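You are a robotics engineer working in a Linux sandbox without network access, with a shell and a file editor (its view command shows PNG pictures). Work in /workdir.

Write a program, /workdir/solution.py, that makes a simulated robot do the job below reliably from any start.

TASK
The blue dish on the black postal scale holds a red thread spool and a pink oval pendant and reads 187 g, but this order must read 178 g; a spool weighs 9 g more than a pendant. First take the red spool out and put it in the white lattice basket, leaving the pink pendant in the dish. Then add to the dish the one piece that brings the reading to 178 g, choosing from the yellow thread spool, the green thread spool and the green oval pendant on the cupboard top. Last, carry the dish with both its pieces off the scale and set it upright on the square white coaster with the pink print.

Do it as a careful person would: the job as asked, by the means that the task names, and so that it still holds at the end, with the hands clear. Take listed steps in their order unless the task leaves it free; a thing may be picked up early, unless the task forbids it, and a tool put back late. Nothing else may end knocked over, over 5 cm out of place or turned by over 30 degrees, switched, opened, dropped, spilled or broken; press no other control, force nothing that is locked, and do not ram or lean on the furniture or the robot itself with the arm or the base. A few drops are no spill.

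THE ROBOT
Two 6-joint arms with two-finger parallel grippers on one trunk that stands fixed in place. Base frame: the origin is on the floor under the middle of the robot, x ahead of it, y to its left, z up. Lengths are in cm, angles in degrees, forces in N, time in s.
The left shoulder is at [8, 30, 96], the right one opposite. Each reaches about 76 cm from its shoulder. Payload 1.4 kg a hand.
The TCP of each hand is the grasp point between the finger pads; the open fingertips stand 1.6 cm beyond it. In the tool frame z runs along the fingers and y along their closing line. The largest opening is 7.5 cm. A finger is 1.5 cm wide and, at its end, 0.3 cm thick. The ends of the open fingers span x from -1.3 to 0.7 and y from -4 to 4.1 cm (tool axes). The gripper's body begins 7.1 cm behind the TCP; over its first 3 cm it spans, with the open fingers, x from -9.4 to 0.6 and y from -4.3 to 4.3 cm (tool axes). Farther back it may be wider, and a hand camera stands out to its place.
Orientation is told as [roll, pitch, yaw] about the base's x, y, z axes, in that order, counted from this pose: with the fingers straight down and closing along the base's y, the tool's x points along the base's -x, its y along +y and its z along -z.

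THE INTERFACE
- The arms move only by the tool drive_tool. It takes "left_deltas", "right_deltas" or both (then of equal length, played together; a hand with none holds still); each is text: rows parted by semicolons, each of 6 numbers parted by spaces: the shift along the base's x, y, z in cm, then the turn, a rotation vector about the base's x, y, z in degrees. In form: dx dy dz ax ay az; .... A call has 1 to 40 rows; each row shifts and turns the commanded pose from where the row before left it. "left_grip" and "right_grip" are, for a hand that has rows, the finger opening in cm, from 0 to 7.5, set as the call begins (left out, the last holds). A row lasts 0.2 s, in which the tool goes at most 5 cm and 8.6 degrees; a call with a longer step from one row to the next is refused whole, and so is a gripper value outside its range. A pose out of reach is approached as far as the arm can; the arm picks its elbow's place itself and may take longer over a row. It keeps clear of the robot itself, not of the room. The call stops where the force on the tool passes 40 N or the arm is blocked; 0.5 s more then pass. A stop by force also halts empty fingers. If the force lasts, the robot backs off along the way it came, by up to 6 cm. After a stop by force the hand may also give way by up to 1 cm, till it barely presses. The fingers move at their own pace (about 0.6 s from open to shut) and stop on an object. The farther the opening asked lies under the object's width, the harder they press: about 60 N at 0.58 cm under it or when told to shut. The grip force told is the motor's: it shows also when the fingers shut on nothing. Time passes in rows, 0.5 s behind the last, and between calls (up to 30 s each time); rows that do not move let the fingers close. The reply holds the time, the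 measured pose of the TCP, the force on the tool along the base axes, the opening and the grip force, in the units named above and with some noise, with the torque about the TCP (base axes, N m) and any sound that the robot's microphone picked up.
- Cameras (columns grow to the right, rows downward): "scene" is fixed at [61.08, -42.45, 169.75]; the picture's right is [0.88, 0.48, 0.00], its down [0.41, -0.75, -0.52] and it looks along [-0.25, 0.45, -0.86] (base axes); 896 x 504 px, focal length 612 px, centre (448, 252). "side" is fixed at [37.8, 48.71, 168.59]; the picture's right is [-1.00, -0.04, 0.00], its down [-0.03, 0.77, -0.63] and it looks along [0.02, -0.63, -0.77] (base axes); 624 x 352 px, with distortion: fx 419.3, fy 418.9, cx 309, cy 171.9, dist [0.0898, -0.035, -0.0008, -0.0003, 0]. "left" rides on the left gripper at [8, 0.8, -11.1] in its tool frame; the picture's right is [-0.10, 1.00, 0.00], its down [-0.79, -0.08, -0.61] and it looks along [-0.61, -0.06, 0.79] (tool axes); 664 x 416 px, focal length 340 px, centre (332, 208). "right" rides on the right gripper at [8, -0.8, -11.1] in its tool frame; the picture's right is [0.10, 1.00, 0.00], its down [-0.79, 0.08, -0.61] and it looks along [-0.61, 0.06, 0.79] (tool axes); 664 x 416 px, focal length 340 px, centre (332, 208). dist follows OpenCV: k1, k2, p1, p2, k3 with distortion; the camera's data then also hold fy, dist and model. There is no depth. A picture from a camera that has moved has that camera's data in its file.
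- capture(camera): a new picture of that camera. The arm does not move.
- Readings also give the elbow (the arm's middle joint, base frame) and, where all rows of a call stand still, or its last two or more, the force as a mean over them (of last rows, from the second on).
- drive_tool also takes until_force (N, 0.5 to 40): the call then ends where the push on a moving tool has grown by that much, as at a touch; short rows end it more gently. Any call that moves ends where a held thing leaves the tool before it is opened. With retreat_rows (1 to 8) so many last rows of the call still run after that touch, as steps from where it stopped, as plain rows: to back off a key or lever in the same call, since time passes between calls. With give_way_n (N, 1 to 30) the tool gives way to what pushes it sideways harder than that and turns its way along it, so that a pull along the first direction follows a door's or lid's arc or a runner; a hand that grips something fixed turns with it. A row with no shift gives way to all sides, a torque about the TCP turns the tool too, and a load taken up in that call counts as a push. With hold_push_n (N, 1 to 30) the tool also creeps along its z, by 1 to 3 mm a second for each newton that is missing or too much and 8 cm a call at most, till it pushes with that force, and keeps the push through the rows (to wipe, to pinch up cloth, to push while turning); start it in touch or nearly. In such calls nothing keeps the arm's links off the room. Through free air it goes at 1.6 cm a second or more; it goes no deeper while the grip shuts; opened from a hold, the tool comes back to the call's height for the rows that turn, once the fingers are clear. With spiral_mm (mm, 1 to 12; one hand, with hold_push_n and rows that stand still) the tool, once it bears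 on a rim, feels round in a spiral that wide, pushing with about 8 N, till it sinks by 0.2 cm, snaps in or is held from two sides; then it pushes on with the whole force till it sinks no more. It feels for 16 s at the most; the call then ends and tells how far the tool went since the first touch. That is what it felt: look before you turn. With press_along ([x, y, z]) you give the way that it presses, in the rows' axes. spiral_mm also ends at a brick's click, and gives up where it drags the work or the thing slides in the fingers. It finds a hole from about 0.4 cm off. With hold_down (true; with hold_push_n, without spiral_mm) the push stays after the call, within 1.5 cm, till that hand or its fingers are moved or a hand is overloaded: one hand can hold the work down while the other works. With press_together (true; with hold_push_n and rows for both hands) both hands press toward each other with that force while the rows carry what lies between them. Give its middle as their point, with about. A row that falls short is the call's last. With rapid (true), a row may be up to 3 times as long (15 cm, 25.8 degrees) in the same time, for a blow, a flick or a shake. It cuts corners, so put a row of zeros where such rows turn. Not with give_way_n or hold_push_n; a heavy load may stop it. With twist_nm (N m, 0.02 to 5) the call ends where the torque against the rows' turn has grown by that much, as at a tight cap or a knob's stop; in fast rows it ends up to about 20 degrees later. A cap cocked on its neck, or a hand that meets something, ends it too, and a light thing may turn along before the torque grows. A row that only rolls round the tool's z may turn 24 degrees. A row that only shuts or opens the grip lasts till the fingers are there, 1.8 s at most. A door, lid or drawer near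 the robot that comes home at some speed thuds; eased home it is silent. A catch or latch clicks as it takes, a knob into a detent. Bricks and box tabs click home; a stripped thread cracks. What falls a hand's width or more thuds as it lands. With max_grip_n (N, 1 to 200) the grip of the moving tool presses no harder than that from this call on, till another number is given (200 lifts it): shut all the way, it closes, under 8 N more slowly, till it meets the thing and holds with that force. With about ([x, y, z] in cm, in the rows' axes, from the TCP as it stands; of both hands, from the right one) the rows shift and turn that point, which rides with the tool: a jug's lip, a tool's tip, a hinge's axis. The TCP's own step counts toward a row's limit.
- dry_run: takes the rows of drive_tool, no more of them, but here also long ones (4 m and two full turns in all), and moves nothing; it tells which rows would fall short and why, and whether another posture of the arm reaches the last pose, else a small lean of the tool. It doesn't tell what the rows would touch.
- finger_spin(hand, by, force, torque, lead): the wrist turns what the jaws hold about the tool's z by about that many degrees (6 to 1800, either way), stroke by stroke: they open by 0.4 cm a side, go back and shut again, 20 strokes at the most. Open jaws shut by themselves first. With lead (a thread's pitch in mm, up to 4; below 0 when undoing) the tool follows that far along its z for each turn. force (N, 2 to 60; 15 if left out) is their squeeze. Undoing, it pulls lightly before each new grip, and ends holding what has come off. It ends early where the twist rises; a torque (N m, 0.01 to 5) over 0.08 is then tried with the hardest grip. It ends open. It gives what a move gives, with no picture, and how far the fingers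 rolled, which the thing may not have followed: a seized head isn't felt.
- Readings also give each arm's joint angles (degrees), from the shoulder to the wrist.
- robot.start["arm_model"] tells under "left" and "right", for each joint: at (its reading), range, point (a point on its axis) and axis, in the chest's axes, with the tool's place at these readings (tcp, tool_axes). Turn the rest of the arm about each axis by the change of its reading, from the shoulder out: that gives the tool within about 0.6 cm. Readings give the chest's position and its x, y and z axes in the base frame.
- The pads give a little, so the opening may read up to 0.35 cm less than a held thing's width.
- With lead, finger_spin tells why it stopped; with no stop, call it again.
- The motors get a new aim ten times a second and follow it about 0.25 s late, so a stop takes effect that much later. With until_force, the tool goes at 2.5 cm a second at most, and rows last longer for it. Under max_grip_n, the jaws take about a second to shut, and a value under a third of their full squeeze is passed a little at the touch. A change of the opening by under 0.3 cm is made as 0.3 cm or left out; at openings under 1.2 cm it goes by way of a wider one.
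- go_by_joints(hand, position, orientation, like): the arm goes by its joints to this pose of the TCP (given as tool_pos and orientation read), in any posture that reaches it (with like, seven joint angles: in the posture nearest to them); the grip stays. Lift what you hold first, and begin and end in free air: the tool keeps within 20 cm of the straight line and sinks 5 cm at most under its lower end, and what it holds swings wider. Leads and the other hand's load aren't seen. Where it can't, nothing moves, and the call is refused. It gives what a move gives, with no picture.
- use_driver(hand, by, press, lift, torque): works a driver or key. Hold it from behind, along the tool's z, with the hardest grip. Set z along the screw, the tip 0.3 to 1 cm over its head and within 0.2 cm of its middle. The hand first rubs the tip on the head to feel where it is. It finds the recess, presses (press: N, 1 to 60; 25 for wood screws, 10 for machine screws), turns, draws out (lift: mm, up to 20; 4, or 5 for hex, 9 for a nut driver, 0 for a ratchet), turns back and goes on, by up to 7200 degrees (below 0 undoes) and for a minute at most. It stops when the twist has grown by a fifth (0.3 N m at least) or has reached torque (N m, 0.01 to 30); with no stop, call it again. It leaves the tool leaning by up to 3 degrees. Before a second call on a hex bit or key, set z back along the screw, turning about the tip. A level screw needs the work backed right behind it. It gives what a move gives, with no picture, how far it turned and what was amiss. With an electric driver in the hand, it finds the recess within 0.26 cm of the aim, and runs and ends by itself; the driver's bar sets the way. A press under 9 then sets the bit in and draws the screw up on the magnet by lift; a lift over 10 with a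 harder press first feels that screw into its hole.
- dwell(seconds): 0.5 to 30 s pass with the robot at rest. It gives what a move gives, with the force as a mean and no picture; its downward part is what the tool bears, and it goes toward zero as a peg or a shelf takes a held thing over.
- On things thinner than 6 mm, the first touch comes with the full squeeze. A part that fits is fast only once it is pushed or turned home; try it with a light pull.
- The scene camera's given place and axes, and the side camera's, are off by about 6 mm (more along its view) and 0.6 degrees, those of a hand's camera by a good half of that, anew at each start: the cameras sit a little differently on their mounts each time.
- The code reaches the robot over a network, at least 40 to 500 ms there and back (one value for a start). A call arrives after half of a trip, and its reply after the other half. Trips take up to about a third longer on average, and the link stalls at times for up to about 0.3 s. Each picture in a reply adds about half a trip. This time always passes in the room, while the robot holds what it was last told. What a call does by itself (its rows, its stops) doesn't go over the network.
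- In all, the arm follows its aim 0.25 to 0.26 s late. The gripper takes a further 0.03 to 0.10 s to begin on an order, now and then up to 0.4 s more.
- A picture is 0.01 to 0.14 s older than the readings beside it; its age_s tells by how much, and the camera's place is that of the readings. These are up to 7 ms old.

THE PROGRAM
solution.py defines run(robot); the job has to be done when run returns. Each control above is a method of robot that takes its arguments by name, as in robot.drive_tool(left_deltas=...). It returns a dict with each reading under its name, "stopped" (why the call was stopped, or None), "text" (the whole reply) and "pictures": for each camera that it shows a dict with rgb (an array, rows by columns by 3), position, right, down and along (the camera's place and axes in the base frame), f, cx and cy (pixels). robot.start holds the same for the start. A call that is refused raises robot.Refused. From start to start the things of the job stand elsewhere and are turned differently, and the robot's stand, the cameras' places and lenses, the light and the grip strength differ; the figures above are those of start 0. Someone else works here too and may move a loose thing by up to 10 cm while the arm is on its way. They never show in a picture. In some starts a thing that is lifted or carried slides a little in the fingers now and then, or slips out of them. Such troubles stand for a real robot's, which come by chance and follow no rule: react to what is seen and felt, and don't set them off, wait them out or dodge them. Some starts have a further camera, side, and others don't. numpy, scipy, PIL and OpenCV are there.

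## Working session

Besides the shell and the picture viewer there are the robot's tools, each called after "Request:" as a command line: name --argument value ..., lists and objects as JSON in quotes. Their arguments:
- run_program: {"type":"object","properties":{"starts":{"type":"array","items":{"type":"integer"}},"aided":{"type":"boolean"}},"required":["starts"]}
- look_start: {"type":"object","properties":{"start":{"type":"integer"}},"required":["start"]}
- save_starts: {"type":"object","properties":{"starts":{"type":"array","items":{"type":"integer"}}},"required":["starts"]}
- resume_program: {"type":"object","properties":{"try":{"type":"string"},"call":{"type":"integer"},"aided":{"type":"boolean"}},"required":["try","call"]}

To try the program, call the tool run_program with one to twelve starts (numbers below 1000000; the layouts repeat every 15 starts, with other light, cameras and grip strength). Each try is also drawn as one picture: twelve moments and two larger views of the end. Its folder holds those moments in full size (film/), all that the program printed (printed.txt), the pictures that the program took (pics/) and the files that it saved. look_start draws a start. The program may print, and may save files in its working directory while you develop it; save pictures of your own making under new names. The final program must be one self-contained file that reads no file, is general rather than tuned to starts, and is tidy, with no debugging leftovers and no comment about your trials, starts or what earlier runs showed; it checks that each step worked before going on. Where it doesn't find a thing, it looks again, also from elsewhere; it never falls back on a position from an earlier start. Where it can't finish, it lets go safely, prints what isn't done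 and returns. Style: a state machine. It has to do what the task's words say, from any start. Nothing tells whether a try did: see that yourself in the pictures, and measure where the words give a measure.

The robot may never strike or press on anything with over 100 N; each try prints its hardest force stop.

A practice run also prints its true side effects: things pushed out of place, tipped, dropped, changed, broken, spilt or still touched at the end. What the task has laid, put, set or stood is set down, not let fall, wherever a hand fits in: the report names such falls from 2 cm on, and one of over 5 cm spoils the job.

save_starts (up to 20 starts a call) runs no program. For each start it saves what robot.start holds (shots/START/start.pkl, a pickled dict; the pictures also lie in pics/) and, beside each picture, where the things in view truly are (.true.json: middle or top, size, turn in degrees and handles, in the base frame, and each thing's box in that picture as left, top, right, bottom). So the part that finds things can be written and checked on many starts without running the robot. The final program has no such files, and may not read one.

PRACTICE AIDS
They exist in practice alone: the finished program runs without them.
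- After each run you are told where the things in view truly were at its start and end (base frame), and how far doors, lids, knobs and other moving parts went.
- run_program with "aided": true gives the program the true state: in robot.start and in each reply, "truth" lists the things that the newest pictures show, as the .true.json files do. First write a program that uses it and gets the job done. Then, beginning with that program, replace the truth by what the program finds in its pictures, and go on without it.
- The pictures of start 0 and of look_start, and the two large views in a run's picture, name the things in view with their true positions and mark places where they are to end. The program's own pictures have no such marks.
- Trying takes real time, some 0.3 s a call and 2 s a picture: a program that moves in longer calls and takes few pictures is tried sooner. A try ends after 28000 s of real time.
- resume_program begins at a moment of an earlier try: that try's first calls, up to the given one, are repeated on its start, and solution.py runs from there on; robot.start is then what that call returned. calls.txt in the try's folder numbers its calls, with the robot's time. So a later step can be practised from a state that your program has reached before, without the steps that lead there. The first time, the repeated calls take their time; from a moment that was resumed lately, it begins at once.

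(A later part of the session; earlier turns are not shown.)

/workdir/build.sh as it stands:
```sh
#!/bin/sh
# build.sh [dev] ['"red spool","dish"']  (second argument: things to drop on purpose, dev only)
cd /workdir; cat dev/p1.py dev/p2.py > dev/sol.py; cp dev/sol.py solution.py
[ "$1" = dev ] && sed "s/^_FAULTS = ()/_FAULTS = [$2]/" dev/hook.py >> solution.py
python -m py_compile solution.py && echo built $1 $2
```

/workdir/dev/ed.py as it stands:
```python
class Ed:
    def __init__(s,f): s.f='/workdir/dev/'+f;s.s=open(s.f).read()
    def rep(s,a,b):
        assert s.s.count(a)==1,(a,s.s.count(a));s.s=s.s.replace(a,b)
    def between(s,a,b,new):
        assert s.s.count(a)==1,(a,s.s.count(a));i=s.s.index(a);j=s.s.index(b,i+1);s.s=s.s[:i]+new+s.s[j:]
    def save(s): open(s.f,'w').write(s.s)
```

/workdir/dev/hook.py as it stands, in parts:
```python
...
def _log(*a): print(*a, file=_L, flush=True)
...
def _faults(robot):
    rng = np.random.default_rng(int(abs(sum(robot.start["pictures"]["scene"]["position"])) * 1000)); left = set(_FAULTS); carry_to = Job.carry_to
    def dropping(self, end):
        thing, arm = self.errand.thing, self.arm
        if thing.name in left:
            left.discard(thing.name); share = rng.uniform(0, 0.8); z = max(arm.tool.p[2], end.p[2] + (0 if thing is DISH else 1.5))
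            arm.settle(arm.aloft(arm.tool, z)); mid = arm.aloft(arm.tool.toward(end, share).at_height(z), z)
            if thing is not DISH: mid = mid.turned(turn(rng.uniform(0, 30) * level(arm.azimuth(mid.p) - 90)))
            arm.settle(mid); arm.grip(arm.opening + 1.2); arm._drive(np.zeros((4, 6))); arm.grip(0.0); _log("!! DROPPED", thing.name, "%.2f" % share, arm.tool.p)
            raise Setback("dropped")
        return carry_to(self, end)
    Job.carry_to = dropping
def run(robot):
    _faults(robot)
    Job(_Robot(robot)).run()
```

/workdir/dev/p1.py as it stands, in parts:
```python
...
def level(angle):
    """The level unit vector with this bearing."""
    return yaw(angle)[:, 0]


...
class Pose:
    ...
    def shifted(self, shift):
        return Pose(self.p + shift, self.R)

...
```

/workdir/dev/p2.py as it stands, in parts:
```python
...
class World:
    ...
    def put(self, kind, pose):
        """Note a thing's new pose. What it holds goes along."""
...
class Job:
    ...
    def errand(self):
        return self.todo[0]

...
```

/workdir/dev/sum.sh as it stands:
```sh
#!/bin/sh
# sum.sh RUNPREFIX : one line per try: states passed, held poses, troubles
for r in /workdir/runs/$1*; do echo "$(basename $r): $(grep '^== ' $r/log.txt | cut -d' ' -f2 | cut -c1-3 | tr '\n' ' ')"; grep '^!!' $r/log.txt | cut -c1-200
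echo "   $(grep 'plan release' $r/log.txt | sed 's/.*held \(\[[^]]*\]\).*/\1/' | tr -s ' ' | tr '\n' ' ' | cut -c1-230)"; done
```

```bash
cd /workdir && ./build.sh dev && awk 'length>110' solution.py | grep -v '_log\|_S\[' | head
```

```text
built dev
_NAMES = {"dish": "blue bead dish", "scale": "postal scale", "basket": "white basket", "coaster": "pink inked coaster", "red spool": "thread spool",
          "green pendant": "green resin pendant", "pink pendant": "pink resin pendant", "purple tape": "purple paper tape", "pink tape": "pink paper tape"}
             {a: b for a, b in k.items() if "deltas" not in a} or "", d["stopped"] or "", [l for l in d["text"].split("\n") if "reach" in l or "sound" in l or "heard" in l] or "")
        fs = [f for f in (fit(view, kind.outline, p, doubt, reach, pivot) for p in seeds) if f]; f = max(fs, key=lambda f: f.merit, default=None)
                                    *(("held", a[1].p, turn_vector(a[1].R @ aimed(0)), "foot", (p @ a[1]).p - world.poses[a[0].goal].p) if len(a) > 1 else ())); return p
    rng = np.random.default_rng(int(abs(sum(robot.start["pictures"]["scene"]["position"])) * 1000)); left = set(_FAULTS); carry_to = Job.carry_to
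            left.discard(thing.name); share = rng.uniform(0, 0.8); z = max(arm.tool.p[2], end.p[2] + (0 if thing is DISH else 1.5))
```

Request:
run_program --starts '[46,47,48,49,50,51]'

```text
start 46: the program ran to its end; ended at 207 s after 133 calls; force stops 0; side effects: none; picture: runs/014_start46/film.png
truly, at the start (base frame, cm): thread spool middle [57.2, -2.8, 89.3], turned -94.0 degrees; white basket middle [52.0, -21.0, 88.0], turned -90.0 degrees; green resin pendant middle [47.6, 13.5, 85.4], turned -34.0 degrees; blue bead dish middle [57.6, -1.0, 89.3], turned -90.0 degrees; pink inked coaster middle [65.6, 15.4, 85.2], turned -85.0 degrees; thread spool middle [46.0, 23.0, 87.1], turned -90.0 degrees; pink paper tape middle [52.8, -23.5, 86.0], turned -141.0 degrees; purple paper tape middle [50.8, -17.7, 86.8], turned -141.0 degrees; thread spool middle [64.0, 31.0, 87.1], turned -90.0 degrees; postal scale tare button middle [47.2, -6.5, 86.9], slid to -0.0 (shut 0.0, open 0.2); sponge middle [70.0, -25.0, 86.6]; desk lamp middle [63.9, -39.0, 107.8], turned -90.0 degrees; postal scale middle [55.8, -1.0, 85.9], turned -90.0 degrees; desk lamp switch middle [71.1, -43.7, 87.2], slid to -0.0 (shut 0.0, open 0.2); pink resin pendant middle [59.1, -0.7, 87.6], turned -87.0 degrees; tags drawer middle [81.2, 31.0, 87.4], slid to 0.0 (shut 0.0, open 11.0)
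truly, at the end (base frame, cm): thread spool middle [54.2, -19.5, 87.4], turned -124.0 degrees; white basket middle [52.0, -21.0, 88.0], turned -90.0 degrees; green resin pendant middle [65.1, 15.8, 86.6], turned -51.0 degrees; blue bead dish middle [65.7, 15.4, 87.9], turned -89.0 degrees; pink inked coaster middle [65.6, 15.4, 85.2], turned -85.0 degrees; thread spool middle [46.0, 23.0, 87.1], turned -90.0 degrees; purple paper tape middle [50.8, -17.7, 86.8], turned -141.0 degrees; pink paper tape middle [52.8, -23.5, 86.0], turned -141.0 degrees; postal scale tare button middle [47.2, -6.5, 86.9], slid to -0.0 (shut 0.0, open 0.2); thread spool middle [64.0, 31.0, 87.1], turned -90.0 degrees; postal scale middle [55.8, -1.0, 85.9], turned -90.0 degrees; desk lamp middle [63.9, -39.0, 107.8], turned -90.0 degrees
truly, parts that move: postal scale tare button slides from 0 (shut) to 2 (open) mm: -0 at the start, -0 to -0 on the way, -0 at the end; desk lamp switch slides from 0 (shut) to 2 (open) mm: -0 at the start, -0 to -0 on the way, -0 at the end; tags drawer slides from 0 (shut) to 110 (open) mm: 0 at the start, 0 to 0 on the way, 0 at the end; charms drawer slides from 0 (shut) to 110 (open) mm: 0 at the start, 0 to 0 on the way, 0 at the end; middle craft cupboard door turns from 0 (shut) to 108 (open) degrees: 0 at the start, 0 to 0 on the way, 0 at the end; erasers drawer slides from 0 (shut) to 110 (open) mm: 0 at the start, 0 to 0 on the way, 0 at the end; tape drawer slides from 0 (shut) to 110 (open) mm: 0 at the start, 0 to 0 on the way, 0 at the end; glue remover spray trigger turns from 0 (shut) to 20 (open) degrees: -0 at the start, -0 to -0 on the way, -0 at the end

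start 47: the program ran to its end; ended at 190 s after 142 calls; force stops 0; side effects: none; picture: runs/014_start47/film.png
truly, at the start (base frame, cm): thread spool middle [52.2, 2.2, 89.3], turned -94.0 degrees; white basket middle [47.0, -16.0, 88.0], turned -90.0 degrees; green resin pendant middle [38.3, 19.4, 85.4], turned 48.0 degrees; blue bead dish middle [52.6, 4.0, 89.3], turned -90.0 degrees; pink inked coaster middle [53.4, 22.1, 85.2], turned 61.0 degrees; thread spool middle [41.0, 28.0, 87.1], turned -90.0 degrees; pink paper tape middle [47.8, -18.5, 86.0], turned -141.0 degrees; purple paper tape middle [45.8, -12.7, 86.8], turned -141.0 degrees; thread spool middle [59.0, 36.0, 87.1], turned -90.0 degrees; desk lamp middle [58.9, -34.0, 107.8], turned -90.0 degrees; sponge middle [65.0, -20.0, 86.6]; desk lamp switch middle [66.1, -38.7, 87.2], slid to -0.0 (shut 0.0, open 0.2); postal scale middle [50.8, 4.0, 85.9], turned -90.0 degrees; postal scale tare button middle [42.2, -1.5, 86.9], slid to -0.0 (shut 0.0, open 0.2); pink resin pendant middle [54.1, 4.3, 87.6], turned -87.0 degrees; erasers drawer middle [76.2, 25.7, 87.4], slid to 0.0 (shut 0.0, open 11.0)
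truly, at the end (base frame, cm): thread spool middle [49.5, -14.8, 87.4], turned -124.0 degrees; white basket middle [47.4, -15.9, 88.0], turned -90.0 degrees; green resin pendant middle [52.4, 22.3, 86.1], turned 67.0 degrees; blue bead dish middle [53.8, 22.2, 87.9], turned -87.0 degrees; pink inked coaster middle [53.4, 22.1, 85.2], turned 60.0 degrees; thread spool middle [41.0, 28.0, 87.1], turned -90.0 degrees; pink paper tape middle [48.2, -18.4, 86.0], turned -141.0 degrees; purple paper tape middle [46.2, -12.6, 86.8], turned -141.0 degrees; pink resin pendant middle [55.4, 22.8, 86.1], turned -83.0 degrees; postal scale tare button middle [42.2, -1.5, 86.9], slid to -0.0 (shut 0.0, open 0.2); thread spool middle [59.0, 36.0, 87.1], turned -90.0 degrees; desk lamp middle [58.9, -34.0, 107.8], turned -90.0 degrees; postal scale middle [50.8, 4.0, 85.9], turned -90.0 degrees; sponge middle [65.0, -20.0, 86.6]; desk lamp switch middle [66.1, -38.7, 87.2], slid to -0.0 (shut 0.0, open 0.2)
truly, parts that move: desk lamp switch slides from 0 (shut) to 2 (open) mm: -0 at the start, -0 to -0 on the way, -0 at the end; postal scale tare button slides from 0 (shut) to 2 (open) mm: -0 at the start, -0 to -0 on the way, -0 at the end; erasers drawer slides from 0 (shut) to 110 (open) mm: 0 at the start, 0 to 0 on the way, 0 at the end; tags drawer slides from 0 (shut) to 110 (open) mm: 0 at the start, 0 to 0 on the way, 0 at the end; tape drawer slides from 0 (shut) to 110 (open) mm: 0 at the start, 0 to 0 on the way, 0 at the end; charms drawer slides from 0 (shut) to 110 (open) mm: 0 at the start, 0 to 0 on the way, 0 at the end; glue remover spray trigger turns from 0 (shut) to 20 (open) degrees: -0 at the start, -0 to -0 on the way, -0 at the end

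start 48: the program ran to its end; ended at 233 s after 142 calls; force stops 0; side effects: none; picture: runs/014_start48/film.png
truly, at the start (base frame, cm): thread spool middle [57.2, -7.8, 89.3], turned -94.0 degrees; white basket middle [52.0, -26.0, 88.0], turned -90.0 degrees; green resin pendant middle [44.4, 8.8, 85.4], turned -55.0 degrees; blue bead dish middle [57.6, -6.0, 89.3], turned -90.0 degrees; pink inked coaster middle [62.3, 14.4, 85.2], turned 161.0 degrees; purple paper tape middle [50.8, -22.7, 86.8], turned -141.0 degrees; thread spool middle [46.0, 18.0, 87.1], turned -90.0 degrees; pink paper tape middle [52.8, -28.5, 86.0], turned -141.0 degrees; postal scale tare button middle [47.2, -11.5, 86.9], slid to -0.0 (shut 0.0, open 0.2); thread spool middle [64.0, 26.0, 87.1], turned -90.0 degrees; postal scale middle [55.8, -6.0, 85.9], turned -90.0 degrees; sponge middle [70.0, -30.0, 86.6]; pink resin pendant middle [59.1, -5.7, 87.6], turned -87.0 degrees; desk lamp middle [63.9, -44.0, 107.8], turned -90.0 degrees; tags drawer middle [81.2, 26.0, 87.4], slid to 0.0 (shut 0.0, open 11.0); middle craft cupboard door middle [38.7, 30.1, 46.6], turned to 0.0 degrees (shut 0.0, open 108.0)
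truly, at the end (base frame, cm): thread spool middle [53.9, -24.9, 87.4], turned -115.0 degrees; white basket middle [52.0, -26.0, 88.0], turned -90.0 degrees; green resin pendant middle [60.4, 14.4, 86.4], turned -114.0 degrees; blue bead dish middle [62.3, 14.7, 87.9], turned -92.0 degrees; pink inked coaster middle [62.3, 14.4, 85.2], turned 161.0 degrees; purple paper tape middle [50.6, -22.6, 86.8], turned -142.0 degrees; thread spool middle [46.0, 18.0, 87.1], turned -90.0 degrees; pink paper tape middle [52.8, -28.5, 86.0], turned -141.0 degrees; postal scale tare button middle [47.2, -11.5, 86.9], slid to -0.0 (shut 0.0, open 0.2); postal scale middle [55.8, -6.0, 85.9], turned -90.0 degrees; thread spool middle [64.0, 26.0, 87.1], turned -90.0 degrees
truly, parts that move: postal scale tare button slides from 0 (shut) to 2 (open) mm: -0 at the start, -0 to -0 on the way, -0 at the end; tags drawer slides from 0 (shut) to 110 (open) mm: 0 at the start, 0 to 0 on the way, 0 at the end; middle craft cupboard door turns from 0 (shut) to 108 (open) degrees: 0 at the start, 0 to 0 on the way, 0 at the end; thread drawer slides from 0 (shut) to 110 (open) mm: 0 at the start, 0 to 0 on the way, 0 at the end; charms drawer slides from 0 (shut) to 110 (open) mm: 0 at the start, 0 to 0 on the way, 0 at the end; clips drawer slides from 0 (shut) to 110 (open) mm: 0 at the start, 0 to 0 on the way, 0 at the end; glue remover spray trigger turns from 0 (shut) to 20 (open) degrees: -0 at the start, -0 to -0 on the way, -0 at the end; desk lamp switch slides from 0 (shut) to 2 (open) mm: -0 at the start, -0 to -0 on the way, -0 at the end

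start 49: the program ran to its end; ended at 207 s after 132 calls; force stops 0; side effects: none; picture: runs/014_start49/film.png
truly, at the start (base frame, cm): thread spool middle [52.2, -7.8, 89.3], turned -94.0 degrees; white basket middle [47.0, -26.0, 88.0], turned -90.0 degrees; green resin pendant middle [37.2, 6.9, 85.4], turned -147.0 degrees; blue bead dish middle [52.6, -6.0, 89.3], turned -90.0 degrees; pink inked coaster middle [54.0, 16.4, 85.2], turned 171.0 degrees; thread spool middle [41.0, 18.0, 87.1], turned -90.0 degrees; purple paper tape middle [45.8, -22.7, 86.8], turned -141.0 degrees; pink paper tape middle [47.8, -28.5, 86.0], turned -141.0 degrees; thread spool middle [59.0, 26.0, 87.1], turned -90.0 degrees; postal scale tare button middle [42.2, -11.5, 86.9], slid to -0.0 (shut 0.0, open 0.2); postal scale middle [50.8, -6.0, 85.9], turned -90.0 degrees; pink resin pendant middle [54.1, -5.7, 87.6], turned -87.0 degrees; sponge middle [65.0, -30.0, 86.6]; resin lamp start key middle [61.8, 56.0, 94.0], slid to -0.0 (shut 0.0, open 0.2); tags drawer middle [76.2, 26.0, 87.4], slid to 0.0 (shut 0.0, open 11.0); desk lamp middle [58.9, -44.0, 107.8], turned -90.0 degrees
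truly, at the end (base frame, cm): thread spool middle [49.2, -24.8, 87.4], turned -123.0 degrees; white basket middle [47.0, -26.0, 88.0], turned -90.0 degrees; green resin pendant middle [52.8, 15.3, 86.4], turned 166.0 degrees; blue bead dish middle [54.1, 16.5, 87.9], turned -89.0 degrees; pink inked coaster middle [54.0, 16.4, 85.2], turned 171.0 degrees; purple paper tape middle [45.8, -22.7, 86.8], turned -141.0 degrees; thread spool middle [41.0, 18.0, 87.1], turned -90.0 degrees; pink paper tape middle [47.8, -28.5, 86.0], turned -141.0 degrees; postal scale tare button middle [42.2, -11.5, 86.9], slid to -0.0 (shut 0.0, open 0.2); thread spool middle [59.0, 26.0, 87.1], turned -90.0 degrees; postal scale middle [50.8, -6.0, 85.9], turned -90.0 degrees; pink resin pendant middle [55.8, 16.6, 86.1], turned -87.0 degrees; desk lamp middle [58.9, -44.0, 107.8], turned -90.0 degrees; sponge middle [65.0, -30.0, 86.6]; resin lamp start key middle [61.8, 56.0, 94.0], slid to -0.0 (shut 0.0, open 0.2)
truly, parts that move: postal scale tare button slides from 0 (shut) to 2 (open) mm: -0 at the start, -0 to -0 on the way, -0 at the end; resin lamp start key slides from 0 (shut) to 2 (open) mm: -0 at the start, -0 to -0 on the way, -0 at the end; tags drawer slides from 0 (shut) to 110 (open) mm: 0 at the start, 0 to 0 on the way, 0 at the end; charms drawer slides from 0 (shut) to 110 (open) mm: 0 at the start, 0 to 0 on the way, 0 at the end; clips drawer slides from 0 (shut) to 110 (open) mm: 0 at the start, 0 to 0 on the way, 0 at the end; glue remover spray trigger turns from 0 (shut) to 20 (open) degrees: -0 at the start, -0 to -0 on the way, -0 at the end; desk lamp switch slides from 0 (shut) to 2 (open) mm: -0 at the start, -0 to -0 on the way, -0 at the end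; tape drawer slides from 0 (shut) to 110 (open) mm: 0 at the start, 0 to 0 on the way, 0 at the end

start 50: the program ran to its end; ended at 205 s after 127 calls; force stops 0; side effects: none; picture: runs/014_start50/film.png
truly, at the start (base frame, cm): thread spool middle [47.2, 2.2, 89.3], turned -94.0 degrees; white basket middle [42.0, -16.0, 88.0], turned -90.0 degrees; green resin pendant middle [33.4, 19.1, 85.4], turned -39.0 degrees; blue bead dish middle [47.6, 4.0, 89.3], turned -90.0 degrees; pink inked coaster middle [49.1, 20.5, 85.2], turned 94.0 degrees; thread spool middle [36.0, 28.0, 87.1], turned -90.0 degrees; thread spool middle [54.0, 36.0, 87.1], turned -90.0 degrees; pink paper tape middle [42.8, -18.5, 86.0], turned -141.0 degrees; purple paper tape middle [40.8, -12.7, 86.8], turned -141.0 degrees; postal scale middle [45.8, 4.0, 85.9], turned -90.0 degrees; pink resin pendant middle [49.1, 4.3, 87.6], turned -87.0 degrees; postal scale tare button middle [37.2, -1.5, 86.9], slid to -0.0 (shut 0.0, open 0.2); desk lamp middle [53.9, -34.0, 107.8], turned -90.0 degrees; sponge middle [60.0, -20.0, 86.6]; erasers drawer middle [71.2, 25.7, 87.4], slid to 0.0 (shut 0.0, open 11.0); tags drawer middle [71.2, 36.0, 87.4], slid to 0.0 (shut 0.0, open 11.0)
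truly, at the end (base frame, cm): thread spool middle [44.3, -14.7, 87.4], turned -135.0 degrees; white basket middle [42.0, -16.0, 88.0], turned -90.0 degrees; green resin pendant middle [48.6, 19.6, 86.1], turned -11.0 degrees; blue bead dish middle [49.4, 20.5, 87.9], turned -89.0 degrees; pink inked coaster middle [49.1, 20.5, 85.2], turned 94.0 degrees; thread spool middle [36.0, 28.0, 87.1], turned -90.0 degrees; pink paper tape middle [42.8, -18.5, 86.0], turned -141.0 degrees; purple paper tape middle [40.8, -12.7, 86.8], turned -141.0 degrees; thread spool middle [54.0, 36.0, 87.1], turned -90.0 degrees; pink resin pendant middle [51.1, 20.9, 86.1], turned -82.0 degrees; postal scale tare button middle [37.2, -1.5, 86.9], slid to -0.0 (shut 0.0, open 0.2); desk lamp middle [53.9, -34.0, 107.8], turned -90.0 degrees; sponge middle [60.0, -20.0, 86.6]; desk lamp switch middle [61.1, -38.7, 87.2], slid to -0.0 (shut 0.0, open 0.2); postal scale middle [45.8, 4.0, 85.9], turned -90.0 degrees; resin lamp start key middle [56.8, 66.0, 94.0], slid to -0.0 (shut 0.0, open 0.2)
truly, parts that move: postal scale tare button slides from 0 (shut) to 2 (open) mm: -0 at the start, -0 to -0 on the way, -0 at the end; erasers drawer slides from 0 (shut) to 110 (open) mm: 0 at the start, 0 to 0 on the way, 0 at the end; tags drawer slides from 0 (shut) to 110 (open) mm: 0 at the start, 0 to 0 on the way, 0 at the end; tape drawer slides from 0 (shut) to 110 (open) mm: 0 at the start, 0 to 0 on the way, 0 at the end; charms drawer slides from 0 (shut) to 110 (open) mm: 0 at the start, 0 to 0 on the way, 0 at the end; resin lamp start key slides from 0 (shut) to 2 (open) mm: -0 at the start, -0 to -0 on the way, -0 at the end; glue remover spray trigger turns from 0 (shut) to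 20 (open) degrees: -0 at the start, -0 to -0 on the way, -0 at the end; desk lamp switch slides from 0 (shut) to 2 (open) mm: -0 at the start, -0 to -0 on the way, -0 at the end

start 51: the program ran to its end; ended at 201 s after 133 calls; force stops 0; side effects: none; picture: runs/014_start51/film.png
truly, at the start (base frame, cm): thread spool middle [52.2, -2.8, 89.3], turned -94.0 degrees; white basket middle [47.0, -21.0, 88.0], turned -90.0 degrees; green resin pendant middle [41.1, 14.6, 85.4], turned 38.0 degrees; blue bead dish middle [52.6, -1.0, 89.3], turned -90.0 degrees; pink inked coaster middle [58.8, 17.2, 85.2], turned 98.0 degrees; thread spool middle [41.0, 23.0, 87.1], turned -90.0 degrees; pink paper tape middle [47.8, -23.5, 86.0], turned -141.0 degrees; thread spool middle [59.0, 31.0, 87.1], turned -90.0 degrees; purple paper tape middle [45.8, -17.7, 86.8], turned -141.0 degrees; postal scale tare button middle [42.2, -6.5, 86.9], slid to -0.0 (shut 0.0, open 0.2); postal scale middle [50.8, -1.0, 85.9], turned -90.0 degrees; pink resin pendant middle [54.1, -0.7, 87.6], turned -87.0 degrees; sponge middle [65.0, -25.0, 86.6]; desk lamp middle [58.9, -39.0, 107.8], turned -90.0 degrees; tags drawer middle [76.2, 31.0, 87.4], slid to 0.0 (shut 0.0, open 11.0); charms drawer middle [76.2, 31.0, 94.3], slid to 0.0 (shut 0.0, open 11.0)
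truly, at the end (base frame, cm): thread spool middle [49.5, -19.9, 87.4], turned -124.0 degrees; white basket middle [47.0, -21.0, 88.0], turned -90.0 degrees; green resin pendant middle [58.4, 16.9, 86.6], turned 22.0 degrees; blue bead dish middle [58.7, 17.3, 87.9], turned -90.0 degrees; pink inked coaster middle [58.8, 17.2, 85.2], turned 98.0 degrees; thread spool middle [41.0, 23.0, 87.1], turned -90.0 degrees; pink paper tape middle [47.8, -23.5, 86.0], turned -141.0 degrees; purple paper tape middle [45.8, -17.7, 86.8], turned -141.0 degrees; postal scale tare button middle [42.2, -6.5, 86.9], slid to -0.0 (shut 0.0, open 0.2); thread spool middle [59.0, 31.0, 87.1], turned -90.0 degrees; desk lamp middle [58.9, -39.0, 107.8], turned -90.0 degrees; postal scale middle [50.8, -1.0, 85.9], turned -90.0 degrees; pink resin pendant middle [60.3, 17.7, 86.1], turned -85.0 degrees; sponge middle [65.0, -25.0, 86.6]
truly, parts that move: postal scale tare button slides from 0 (shut) to 2 (open) mm: -0 at the start, -0 to -0 on the way, -0 at the end; tags drawer slides from 0 (shut) to 110 (open) mm: 0 at the start, 0 to 0 on the way, 0 at the end; charms drawer slides from 0 (shut) to 110 (open) mm: 0 at the start, 0 to 0 on the way, 0 at the end; erasers drawer slides from 0 (shut) to 110 (open) mm: 0 at the start, 0 to 0 on the way, 0 at the end; thread drawer slides from 0 (shut) to 110 (open) mm: 0 at the start, 0 to 0 on the way, 0 at the end; tape drawer slides from 0 (shut) to 110 (open) mm: 0 at the start, 0 to 0 on the way, 0 at the end; resin lamp start key slides from 0 (shut) to 2 (open) mm: -0 at the start, -0 to -0 on the way, -0 at the end; glue remover spray trigger turns from 0 (shut) to 20 (open) degrees: -0 at the start, -0 to -0 on the way, -0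 at the end
```

```bash
cd /workdir; cp dev/p1.py dev/p1_014.py; cp dev/p2.py dev/p2_014.py; dev/sum.sh 014; for s in 46 47 48 49 50 51; do echo "--- $s"; grep -E 'lowered|plan release|^== (set_down|take)' runs/014_start$s/log.txt | cut -c1-200 | sed 's/held.*foot/foot/' ; done | head -150
```

```text
014_start46: sur cho che sea app tak car set che cho che sea app che sea app tak car set che cho che sea app tak car set che cho fin 
   [1.76 0.02 3.32] [1.73 0.02 3.33] [1.71 0.03 3.35] [ 0.24 -0.02 1.82] [ 0.24 -0.01 1.81] [ 0.24 -0.01 1.81] [ 2.43 -4.54 4.02] [ 2.31 -4.5 4.11] [ 2.3 -4.5 4.11] 
014_start47: sur cho che sea app tak car set che cho che sea app tak app tak car set che cho che sea app tak car set che cho fin 
   [1.91 0.03 4.01] [1.87 0.04 4.02] [1.85 0.06 4.03] [ 0.08 -0. 1.73] [0.08 0. 1.73] [ 0.08 -0. 1.73] [ 1. -4.65 4.75] [ 1.02 -4.63 4.71] [ 1.01 -4.64 4.72] 
014_start48: sur cho che sea app tak car set che cho che sea app tak car set che cho che sea app tak car set che cho fin 
   [1.48 0.03 3.97] [1.47 0.04 3.97] [1.47 0.05 3.98] [0.42 0.01 1.92] [0.43 0.01 1.92] [0.42 0.01 1.92] [ 2.95 -4.67 3.66] [ 2.88 -4.69 3.73] [ 2.88 -4.67 3.72] 
014_start49: sur cho che sea app app tak car set che cho che sea app tak car set che cho che sea app tak car set che cho fin 
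   [1.39 0. 3.98] [ 1.37 -0. 4. ] [1.32 0. 4. ] [0.12 0.01 1.8 ] [0.13 0.01 1.8 ] [0.13 0.01 1.79] [ 0.81 -4.71 4.9 ] [ 0.82 -4.69 4.9 ] [ 0.82 -4.68 4.89] 
014_start50: sur cho che sea app app tak car set che cho che sea app tak car set che cho che sea app tak car set che cho fin 
   [1.25 0.06 4.07] [1.25 0.07 4.07] [1.22 0.09 4.07] [ 0.09 -0. 1.76] [ 0.09 -0. 1.76] [0.09 0. 1.76] [ 1.02 -4.66 4.94] [ 1.04 -4.7 4.96] [ 1.05 -4.72 4.98] 
014_start51: sur cho che sea app tak car set che cho che sea app tak car set che cho che sea app tak car set che cho fin 
   [1.49 0.08 3.98] [1.45 0.1 3.99] [1.41 0.12 4.01] [0.3 0.02 2.04] [0.3 0.02 2.04] [0.3 0.02 2.04] [ 1.14 -4.59 5.14] [ 1.14 -4.61 5.14] [ 1.13 -4.64 5.16] 
--- 46
== take the red spool in the basket cpu 1.8
   lowered, off [0.1  0.11 0.46] 0.6deg
   lowered, off [-0.05  0.02 -0.27] 0.3deg
   plan release [ 53.33 -20.23  89.02] heading -3 az 12 lean 35 foot [2.42 1.05 0.3 ]
   plan release [ 54.23 -19.88  89.02] heading -3 az 12 lean 35 foot [2.41 1.07 0.3 ]
== set_down the red spool in the basket cpu 3.7
   lowered, off [ 0.04  0.06 -0.41] 0.1deg
   plan release [ 53.91 -19.71  89.03] heading -3 az 12 lean 35 foot [2.41 1.18 0.3 ]
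   lowered, off [-0.4  -0.24  0.04] 0.4deg
   lowered, off [-0.05  0.01  0.13] 0.3deg
== take the green pendant in the dish cpu 5.9
   lowered, off [-0.06 -0.01 -0.39] 0.7deg
   lowered, off [0.11 0.03 0.72] 0.5deg
   plan release [56.65  1.08 89.58] heading -39 az -30 lean 38 foot [-0.47  0.99  1.2 ]
   plan release [56.66  0.94 89.57] heading -39 az -30 lean 38 foot [-0.47  0.99  1.2 ]
== set_down the green pendant in the dish cpu 7.2
   lowered, off [-0.1   0.01  0.04] 0.3deg
   plan release [56.7   1.05 89.57] heading -39 az -30 lean 38 foot [-0.47  0.99  1.2 ]
   lowered, off [-0.16 -0.59 -0.49] 1.7deg
   lowered, off [ 0.21 -0.11  0.09] 0.8deg
== take the dish on the coaster cpu 8.8
   lowered, off [-0.03 -0.02 -0.04] 0.2deg
   lowered, off [ 0.16 -0.04 -0.16] 0.6deg
   plan release [62.31 20.23 88.95] heading 39 az -10 lean 35 foot [ 0.  -0.   0.4]
   plan release [62.55 20.01 89.03] heading 38 az -10 lean 35 foot [ 0.  -0.   0.4]
== set_down the dish on the coaster cpu 9.6
   lowered, off [0.08 0.02 0.21] 0.5deg
   plan release [62.48 19.88 89.02] heading 38 az -10 lean 35 foot [ 0.  -0.   0.4]
   lowered, off [ 0.13 -0.    0.13] 0.2deg
   lowered, off [ 0.1   0.12 -0.01] 0.3deg
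--- 47
== take the red spool in the basket cpu 1.7
   lowered, off [ 0.03 -0.06  0.31] 0.8deg
   lowered, off [-0.   -0.05  0.19] 0.2deg
   plan release [ 48.49 -14.34  89.71] heading 5 az 20 lean 32 foot [2.35 1.19 0.3 ]
   plan release [ 48.96 -14.57  89.7 ] heading 5 az 20 lean 32 foot [2.35 1.21 0.3 ]
== set_down the red spool in the basket cpu 3.7
   lowered, off [ 0.03 -0.01 -0.02] 0.3deg
   plan release [ 48.9  -14.61  89.71] heading 5 az 20 lean 31 foot [2.35 1.21 0.3 ]
   lowered, off [-0.09 -0.04  0.01] 0.4deg
   lowered, off [ 0.01 -0.    0.13] 0.1deg
== take the green pendant in the dish cpu 5.8
   lowered, off [-0.03  0.   -0.36] 0.2deg
== take the green pendant in the dish cpu 6.4
   lowered, off [ 0.12 -0.03  0.02] 0.8deg
   lowered, off [-0.06  0.04  0.56] 0.3deg
   plan release [50.09  2.   89.18] heading 12 az -32 lean 17 foot [-1.68 -1.03  0.7 ]
   plan release [50.09  1.77 89.18] heading 12 az -33 lean 17 foot [-1.68 -1.03  0.7 ]
== set_down the green pendant in the dish cpu 7.8
   lowered, off [-0.2   0.31 -1.41] 2.1deg
   plan release [50.21  2.1  89.18] heading 2 az -32 lean 17 foot [-1.88 -0.55  0.71]
   lowered, off [ 1.13  0.51 -0.69] 1.1deg
   lowered, off [-0.06  0.08  0.06] 0.5deg
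== take the dish on the coaster cpu 9.2
   lowered, off [ 0.04  0.02 -0.15] 0.4deg
   lowered, off [ 0.05  0.01 -0.2 ] 0.2deg
   plan release [49.78 26.18 89.17] heading 36 az -5 lean 21 foot [0.  0.  0.4]
   plan release [49.88 26.22 89.15] heading 36 az -5 lean 21 foot [0.  0.  0.4]
== set_down the dish on the coaster cpu 9.6
   lowered, off [-0.01 -0.   -0.11] 0.6deg
   plan release [49.87 26.24 89.16] heading 36 az -5 lean 21 foot [0.  0.  0.4]
   lowered, off [ 0.07  0.07 -0.12] 0.3deg
   lowered, off [ 0.12 -0.03 -0.11] 0.2deg
--- 48
== take the red spool in the basket cpu 1.7
   lowered, off [ 0.07 -0.02 -0.49] 1.0deg
   lowered, off [ 0.03 -0.02 -0.06] 0.3deg
   plan release [ 53.14 -24.77  89.46] heading 4 az 6 lean 32 foot [2.32 1.26 0.3 ]
   plan release [ 53.68 -24.78  89.46] heading 4 az 6 lean 31 foot [2.36 1.19 0.3 ]
== set_down the red spool in the basket cpu 3.6
   lowered, off [ 0.02  0.02 -0.38] 0.4deg
   plan release [ 53.21 -24.71  89.47] heading 4 az 6 lean 31 foot [2.35 1.3  0.3 ]
   lowered, off [ 0.02 -0.08 -0.02] 0.6deg
   lowered, off [-0.03  0.04 -0.15] 0.4deg
== take the green pendant in the dish cpu 5.7
   lowered, off [-0.03 -0.09  0.45] 0.5deg
   lowered, off [0.01 0.04 0.7 ] 0.5deg
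   plan release [55.26 -6.06 89.28] heading 17 az 26 lean 28 foot [-1.69 -0.45  0.59]
   plan release [55.71 -6.39 89.05] heading 17 az 25 lean 28 foot [-1.45 -0.39  0.35]
== set_down the green pendant in the dish cpu 7.2
   lowered, off [ 0.08 -0.02 -1.35] 0.7deg
   plan release [55.48 -6.39 89.12] heading 17 az 25 lean 27 foot [-1.69 -0.45  0.42]
   lowered, off [1.18 0.18 0.07] 1.1deg
   lowered, off [0.13 0.11 0.18] 0.4deg
== take the dish on the coaster cpu 8.9
   lowered, off [-0.02 -0.05 -0.13] 0.9deg
   lowered, off [-0.07  0.03 -0.28] 0.5deg
   plan release [59.71 19.57 88.97] heading 28 az -11 lean 41 foot [-0.  -0.   0.4]
   plan release [59.99 19.61 88.99] heading 27 az -11 lean 41 foot [-0.  -0.   0.4]
== set_down the dish on the coaster cpu 9.5
   lowered, off [-0.26  0.04  0.17] 0.3deg
   plan release [60.   19.59 88.99] heading 27 az -11 lean 41 foot [-0.  -0.   0.4]
   lowered, off [-0.07  0.08 -0.2 ] 0.3deg
   lowered, off [-0.02  0.04 -0.03] 0.1deg
--- 49
== take the red spool in the basket cpu 1.9
   lowered, off [0.06 0.11 0.37] 0.2deg
   lowered, off [-0.06  0.06  0.06] 0.4deg
   plan release [ 48.61 -24.94  89.48] heading -4 az 7 lean 28 foot [2.37 1.06 0.3 ]
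   plan release [ 49.15 -24.88  89.48] heading -4 az 7 lean 27 foot [2.46 0.96 0.3 ]
== set_down the red spool in the basket cpu 3.6
   lowered, off [0.09 0.02 0.03] 0.4deg
   plan release [ 49.01 -24.68  89.47] heading -4 az 7 lean 27 foot [2.46 0.97 0.3 ]
   lowered, off [-0.02  0.02  0.13] 0.3deg
   lowered, off [-0.16 -0.    0.15] 0.8deg
== take the green pendant in the dish cpu 5.7
   lowered, off [ 0.1   0.11 -0.37] 0.4deg
   lowered, off [ 0.12 -0.04  0.55] 0.3deg
   plan release [50.41 -7.2  89.22] heading 29 az 27 lean 17 foot [-1.7  -0.99  0.66]
   plan release [50.68 -7.24 89.05] heading 29 az 27 lean 17 foot [-1.49 -0.86  0.5 ]
== set_down the green pendant in the dish cpu 7.3
   lowered, off [-0.28 -0.17  0.44] 0.7deg
   plan release [50.71 -7.16 89.05] heading 29 az 27 lean 17 foot [-1.49 -0.86  0.5 ]
   lowered, off [0.55 0.22 0.24] 1.2deg
   lowered, off [0.07 0.03 0.55] 0.4deg
== take the dish on the coaster cpu 9.0
   lowered, off [0.02 0.02 0.49] 0.7deg
   lowered, off [-0.01  0.   -0.11] 0.1deg
   plan release [50.05 19.75 89.31] heading 39 az -13 lean 19 foot [-0.  -0.   0.4]
   plan release [50.16 19.92 89.31] heading 39 az -13 lean 20 foot [-0.  -0.   0.4]
== set_down the dish on the coaster cpu 9.5
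   lowered, off [-0.13 -0.03  0.05] 0.3deg
   plan release [49.98 20.   89.3 ] heading 39 az -13 lean 20 foot [-0.  -0.   0.4]
   lowered, off [0.06 0.02 0.2 ] 0.4deg
   lowered, off [0.12 0.03 0.11] 0.1deg
--- 50
== take the red spool in the basket cpu 2.0
   lowered, off [-0.06  0.11 -0.4 ] 0.6deg
   lowered, off [-0.01 -0.06  0.12] 0.5deg
   plan release [ 43.86 -14.91  89.49] heading -2 az 22 lean 27 foot [2.36 1.27 0.3 ]
   plan release [ 44.08 -15.15  89.49] heading -2 az 21 lean 27 foot [2.39 1.12 0.3 ]
== set_down the red spool in the basket cpu 3.9
   lowered, off [ 0.02  0.04 -0.16] 0.2deg
   plan release [ 43.9  -14.98  89.48] heading -2 az 22 lean 27 foot [2.38 1.14 0.3 ]
   lowered, off [ 0.09 -0.03 -0.05] 0.4deg
   lowered, off [-0.01  0.06 -0.  ] 0.1deg
== take the green pendant in the dish cpu 5.7
   lowered, off [-0.04 -0.05 -0.35] 0.1deg
   lowered, off [0.08 0.07 0.66] 0.2deg
   plan release [45.74  4.45 89.18] heading 10 az -33 lean 12 foot [-1.91 -0.53  0.63]
   plan release [45.64  4.14 89.17] heading 10 az -33 lean 13 foot [-1.91 -0.53  0.63]
== set_down the green pendant in the dish cpu 7.1
   lowered, off [-0.22  0.13 -0.82] 0.4deg
   plan release [45.67  4.01 89.17] heading 10 az -33 lean 13 foot [-1.91 -0.53  0.63]
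   lowered, off [ 0.4  -0.1   0.12] 0.7deg
   lowered, off [0.04 0.   0.18] 0.3deg
== take the dish on the coaster cpu 8.6
   lowered, off [-0.04  0.09  0.12] 0.5deg
   lowered, off [ 0.06 -0.08  0.04] 0.2deg
```

```bash
cd /workdir && awk '/^== (approach|take|carry|set_down) the green/{p=1} /^== choose the green|^== check the green/{if(p&&seen)exit} p{print; if($2=="set_down")seen=1}' runs/014_start47/log.txt | cut -c1-210
```

```text
== approach the green pendant in the dish cpu 5.2
   plan grasp [37.47 18.89 86.68] heading 11 az -19 lean 8
#58 t79.6 l 7 d [-0.51 -0.74  0.39] 30deg -> [35.84 18.69 98.39] F [4.0, -1.7, 1.3] w 5.4 0.0 {'left_grip': np.float64(5.383482827082894)}  
#59 capture v014_left
   fit green pendant [37.85 18.8  84.96] lean 0.5 share 1.00 shown 1.00
   twist [0.04 2.61 0.  ] rise -0.10
   fit scale [50.24  3.51 85.01] lean 0.7 share 0.99 shown 0.46
   fit yellow spool [41.21 27.78 85.11] lean 1.2 share 0.87 shown 1.00
   NOFIT green spool 0
   NOFIT green spool 0
   plan grasp [37.67 18.8  86.68] heading 1 az -20 lean 8
#60 t81.7 l 3 d [ 1.81  0.1  -0.28] 10deg -> [37.3  18.91 98.25] F [1.7, -0.8, 0.7] w 5.4 0.0   
== take the green pendant in the dish cpu 5.8
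#61 t83.8 l 5 d [ 0.26 -0.08 -3.  ] 1deg -> [38.02 18.75 95.68] F [0.0, 0.0, 1.9] w 5.4 0.2 {'until_force': 20.0}  
#62 t85.8 l 5 d [-0.24  0.03 -3.  ] 1deg -> [37.9  18.75 92.67] F [-0.2, -0.2, 2.1] w 5.4 0.1 {'until_force': 20.0}  
#63 t87.3 l 3 d [-0.16  0.03 -1.69] 0deg -> [37.69 18.85 90.86] F [2.0, -1.1, 2.4] w 5.4 0.1 {'until_force': 20.0}  
#64 t88.4 l 2 d [-0.01 -0.04 -1.  ] 0deg -> [37.7  18.74 89.89] F [1.8, -0.4, 1.8] w 5.4 0.1 {'until_force': 20.0}  
#65 t89.5 l 2 d [-0.02  0.04 -1.  ] 0deg -> [37.64 18.8  88.93] F [-1.1, -0.1, 2.0] w 5.4 0.1 {'until_force': 20.0}  
   lowered, off [-0.03  0.   -0.36] 0.2deg
#66 capture v015_left
   fit green pendant [44.   17.92 84.86] lean 0.3 share 0.86 shown 1.00
   twist [0.04 2.61 0.  ] rise 0.04
#67 t91.6 l 5 d [ 0.51 -0.1   3.87] 1deg -> [37.94 18.78 91.69] F [-1.5, -0.4, -3.1] w 5.4 0.0   
== approach the green pendant in the dish cpu 5.9
   plan grasp [43.83 17.91 86.68] heading 2 az -18 lean 8
#68 t93.3 l 4 d [0.   0.   6.27] 0deg -> [38.01 18.69 98.08] F [-3.4, 1.0, -3.3] w 5.4 0.1   
#69 t94.4 l 2 d [ 4.23 -0.85 -0.12] 2deg -> [42.11 17.82 98.59] F [-5.6, 2.6, -2.9] w 5.4 0.0   
#70 capture v016_left
   fit green pendant [43.96 18.28 85.05] lean 0.7 share 0.99 shown 1.00
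   twist [0.04 2.61 0.  ] rise -0.01
   fit yellow spool [41.1  27.93 85.33] lean 1.1 share 0.89 shown 1.00
   NOFIT green spool 0
   NOFIT green spool 0
   plan grasp [43.78 18.27 86.68] heading 3 az -17 lean 8
#71 t96.0 l 1 d [ 1.68  0.43 -0.61] 2deg -> [43.75 18.13 98.07] F [-8.9, 3.2, -4.1] w 5.4 0.1   
== take the green pendant in the dish cpu 6.4
#72 t98.0 l 5 d [ 0.02  0.1  -3.  ] 0deg -> [43.89 18.31 94.91] F [2.5, -0.8, 1.2] w 5.4 0.1 {'until_force': 20.0}  
#73 t100.0 l 5 d [-0.07 -0.03 -2.86] 1deg -> [43.94 18.33 91.8 ] F [7.3, -2.5, 1.4] w 5.4 0.1 {'until_force': 20.0}  
#74 t101.4 l 3 d [-0.11 -0.04 -1.31] 0deg -> [43.78 18.3  90.61] F [2.7, -0.5, 0.6] w 5.4 0.0 {'until_force': 20.0}  
#75 t102.5 l 2 d [ 0.   -0.02 -1.  ] 0deg -> [43.78 18.29 89.87] F [1.9, -1.0, 1.8] w 5.4 0.0 {'until_force': 20.0}  
#76 t103.6 l 2 d [ 0.   -0.02 -1.  ] 0deg -> [43.9  18.24 89.21] F [1.0, 0.0, 0.8] w 5.4 0.1 {'until_force': 20.0}  
   lowered, off [ 0.12 -0.03  0.02] 0.8deg
#77 capture v017_left
   fit green pendant [44.01 18.07 85.05] lean 0.5 share 0.88 shown 1.00
   twist [0.04 2.61 0.  ] rise -0.06
#78 t105.4 l 3 d [-0.04 -0.09 -1.54] 1deg -> [43.93 18.18 87.83] F [0.7, 0.3, 1.7] w 5.4 0.1 {'until_force': 20.0}  
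#79 t106.5 l 2 d [-0.07 -0.08 -0.84] 0deg -> [43.81 18.14 86.89] F [0.2, 0.0, 2.3] w 5.4 0.0 {'until_force': 20.0}  
#80 t107.4 l 1 d [ 0.02 -0.05 -0.4 ] 0deg -> [43.79 18.13 86.8 ] F [4.0, -0.5, 5.4] w 5.4 0.0 {'until_force': 20.0}  
#81 t108.3 l 1 d [ 0.03 -0.05 -0.4 ] 0deg -> [43.78 18.1  86.77] F [3.9, -0.6, 6.6] w 5.4 0.1 {'until_force': 20.0}  
#82 t109.2 l 1 d [ 0.04 -0.03 -0.4 ] 0deg -> [43.77 18.1  86.7 ] F [0.5, -0.6, 6.6] w 5.4 0.5 {'until_force': 20.0}  
   lowered, off [-0.06  0.04  0.56] 0.3deg
#83 capture v018_left
   fit green pendant [43.97 17.97 84.92] lean 0.4 share 0.85 shown 1.00
   twist [0.04 2.61 0.  ] rise 0.01
#84 t110.7 l 1 d [0. 0. 0.] 0deg -> [43.85 18.21 86.7 ] F [0.4, 0.0, 7.0] w 3.22 58.5 {'left_grip': 0.0}  
#85 t112.8 l 7 d [0.21 0.33 3.86] 1deg -> [43.7  18.4  88.37] F [0.9, -0.3, -1.9] w 3.22 58.5   
#86 capture v019_left
   fit green pendant [43.84 18.45 86.65] lean 1.0 share 0.84 shown 0.89
== carry the green pendant in the dish cpu 6.6
   plan release [50.09  2.   89.18] heading 12 az -32 lean 17 held [ 0.08 -0.    1.73] [ -2.72   7.68 -42.32] foot [-1.68 -1.03  0.7 ]
#87 t115.3 l 5 d [0.   0.   6.94] 0deg -> [43.91 18.43 95.2 ] F [-4.8, 0.6, -3.4] w 3.22 58.7   
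#88 t118.3 l 11 d [  7.03 -15.91   0.11] 17deg -> [51.02  2.62 96.51] F [-7.3, 5.0, -3.4] w 3.22 58.7   
#89 t119.2 l 1 d [-0.08 -0.1  -1.2 ] 1deg -> [50.92  2.31 95.48] F [7.2, -4.5, 3.8] w 3.22 58.9   
#90 capture v020_left
   fit green pendant [51.34  2.24 93.65] lean 12.9 share 0.84 shown 0.89
   fit dish [52.17  2.78 87.34] lean 0.6 share 1.00 shown 0.87
   twist [-0.44  2.21 -0.01] rise -0.53
   fit pink pendant [53.49  3.56 87.37] lean 0.9 share 0.76 shown 0.82
   plan release [50.09  1.77 89.18] heading 12 az -33 lean 17 held [0.08 0.   1.73] [ -2.72   7.67 -42.32] foot [-1.68 -1.03  0.7 ]
== set_down the green pendant in the dish cpu 7.8
#91 t121.3 l 2 d [ 0.09 -0.09  0.  ] 3deg -> [51.18  2.16 95.46] F [-5.0, 3.9, -1.1] w 3.22 59.1   
#92 t122.4 l 2 d [-0.16  0.1  -1.  ] 2deg -> [50.75  2.61 92.99] F [7.2, -3.4, -0.4] w 3.22 59.4 {'until_force': 20.0}  
   lowered, off [-0.2   0.31 -1.41] 2.1deg
#93 capture v021_left
   fit green pendant [50.96  2.51 90.58] lean 7.5 share 0.83 shown 0.89
   fit dish [52.51  2.52 86.91] lean 0.1 share 0.97 shown 0.76
   twist [-0.52  2.13 -0.01] rise -0.64
   NOFIT pink pendant 3
   NOFIT pink pendant 3
   plan release [50.21  2.1  89.18] heading 2 az -32 lean 17 held [ 0.08 -0.    1.73] [ -2.74   7.72 -42.32] foot [-1.88 -0.55  0.71]
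#94 t125.3 l 6 d [ 0.3   0.15 -1.47] 10deg -> [51.34  2.61 92.11] F [-2.2, 1.4, -1.4] w 3.22 59.3   
   lowered, off [ 1.13  0.51 -0.69] 1.1deg
#95 t126.7 l 3 d [-0.79 -0.36 -1.14] 1deg -> [50.35  2.49 90.6 ] F [12.3, -7.6, 1.2] w 3.22 59.2 {'until_force': 20.0}  
#96 t127.6 l 1 d [-0.09 -0.27 -0.4 ] 1deg -> [50.18  2.3  90.14] F [5.9, -2.5, 2.2] w 3.22 59.0 {'until_force': 20.0}  
#97 t128.5 l 1 d [ 0.02 -0.14 -0.4 ] 1deg -> [50.15  2.18 89.88] F [8.2, -4.6, 0.6] w 3.22 58.9 {'until_force': 20.0}  
   lowered, off [-0.06  0.08  0.06] 0.5deg
#98 t129.6 l 1 d [0. 0. 0.] 0deg -> [50.14  2.19 89.85] F [-1.2, 1.5, -1.1] w 4.22 0.1 {'left_grip': 4.17}  
#99 t131.5 l 6 d [-0.35  0.68  3.21] 1deg -> [50.03  2.49 94.26] F [-8.6, 4.0, -1.4] w 4.22 0.0   
#100 t132.9 l 3 d [0.   0.   4.38] 6deg -> [49.88  2.63 97.23] F [-1.4, 0.1, -2.3] w 4.22 0.0   
```

```bash
cd /workdir && for r in runs/01[014]_*; do printf "%s side=%s " $(basename $r) $(grep -c '_side' $r/log.txt); grep '^== ' $r/log.txt | cut -d' ' -f2 | cut -c1-3 | tr '\n' ' '; echo; done; ls shots | tr '\n' ' '; for s in shots/*; do ls $s/pics | grep -c 'side.png'; done | tr '\n' ' '
```

```text
010_start24 side=1 sur cho che sea app app tak car set che cho che sea app tak app tak car set che cho che sea app tak car set che cho fin 
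010_start25 side=1 sur cho che sea app tak car set che cho che sea app tak car set che cho che sea app tak car set che cho fin 
010_start26 side=1 sur cho che sea app tak car set che cho che sea app tak car set che cho che sea app tak car set che cho fin 
010_start27 side=1 sur cho che sea app tak car set che cho che sea app tak car set che cho che sea app tak car set che cho fin 
010_start28 side=1 sur cho che sea app tak car set che cho che sea app che sea app tak car set che cho che sea app tak car set che cho fin 
010_start29 side=1 sur cho che sea app tak car set che cho che sea app tak car set che cho che sea app tak car set che cho fin 
010_start30 side=1 sur cho che sea app tak car set che cho che sea app tak car set che cho che sea app tak car set che cho fin 
010_start31 side=1 sur cho che sea app tak car set che cho che sea app tak car set che cho che sea app tak car set che cho fin 
010_start32 side=1 sur cho che sea app tak car set che cho che sea app tak app tak car set che cho che sea app tak car set che cho fin 
011_start33 side=1 sur cho che sea app tak car set che cho che sea app tak car set che cho che sea app tak car set che cho fin 
011_start34 side=1 sur cho che sea app app tak car set che cho che sea app tak car set che cho che sea app tak car set che cho fin 
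011_start35 side=1 sur cho che sea app tak car set che cho che sea app tak app tak car set che cho che sea app tak car set che cho fin 
011_start36 side=1 sur cho che sea app tak car set che cho che sea app tak car set che cho che sea app tak car set che cho fin 
011_start37 side=1 sur cho che sea app app tak car set che cho che sea app tak car set che cho che sea app tak car set che cho fin 
011_start39 side=1 sur cho che sea app app tak car set che cho che sea app tak car set che cho che sea app tak car set che cho fin 
011_start40 side=1 sur cho che sea app tak car set che cho che sea app tak app tak car set che cho che sea app tak car set che cho fin 
011_start41 side=1 sur cho che sea app tak car set che cho che sea app tak car set che cho che sea app tak car set che cho fin 
011_start42 side=1 sur cho che sea app tak car set che cho che sea app tak car set che cho che sea app tak car set che cho fin 
011_start43 side=1 sur cho che sea app tak car set che cho che sea app che sea app tak car set che cho che sea app tak car set che cho fin 
011_start44 side=2 sur cho che sea app tak car set che cho che sea app tak car set che cho che sea app tak car set che cho fin 
011_start45 side=1 sur cho che sea app tak car set che cho che sea app tak car set che cho che sea app tak car set che cho fin 
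014_start46 side=1 sur cho che sea app tak car set che cho che sea app che sea app tak car set che cho che sea app tak car set che cho fin 
014_start47 side=1 sur cho che sea app tak car set che cho che sea app tak app tak car set che cho che sea app tak car set che cho fin 
014_start48 side=1 sur cho che sea app tak car set che cho che sea app tak car set che cho che sea app tak car set che cho fin 
014_start49 side=1 sur cho che sea app app tak car set che cho che sea app tak car set che cho che sea app tak car set che cho fin 
014_start50 side=1 sur cho che sea app app tak car set che cho che sea app tak car set che cho che sea app tak car set che cho fin 
014_start51 side=1 sur cho che sea app tak car set che cho che sea app tak car set che cho che sea app tak car set che cho fin 
0 1 10 11 12 13 14 15 16 17 18 19 2 3 4 5 6 7 9 1 1 1 1 1 1 1 1 1 1 1 1 1 1 1 1 1 1 1 
```

```bash
cd /workdir && python - <<'E'
import sys; sys.path.insert(0,'dev')
from ed import Ed
e=Ed('hook.py')
e.rep('''    Job.carry_to = dropping
''','''    Job.carry_to = dropping
    if "noside" in left: del robot.start["pictures"]["side"]
    carry = Job.carry
    def moving(self):
        goal = self.errand.goal
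        if "move " + goal.name in left:
            left.discard("move " + goal.name); d = rng.uniform(3, 10) * level(rng.uniform(0, 360))
            self.world.put(goal, self.world.poses[goal].shifted(d)); _log("!! MOVED belief of", goal.name, d)
        return carry(self)
    Job.carry = moving
''')
e.save()
E
./build.sh dev '"noside","move basket","move dish","move coaster"'
```

```text
built dev "noside","move basket","move dish","move coaster"
```

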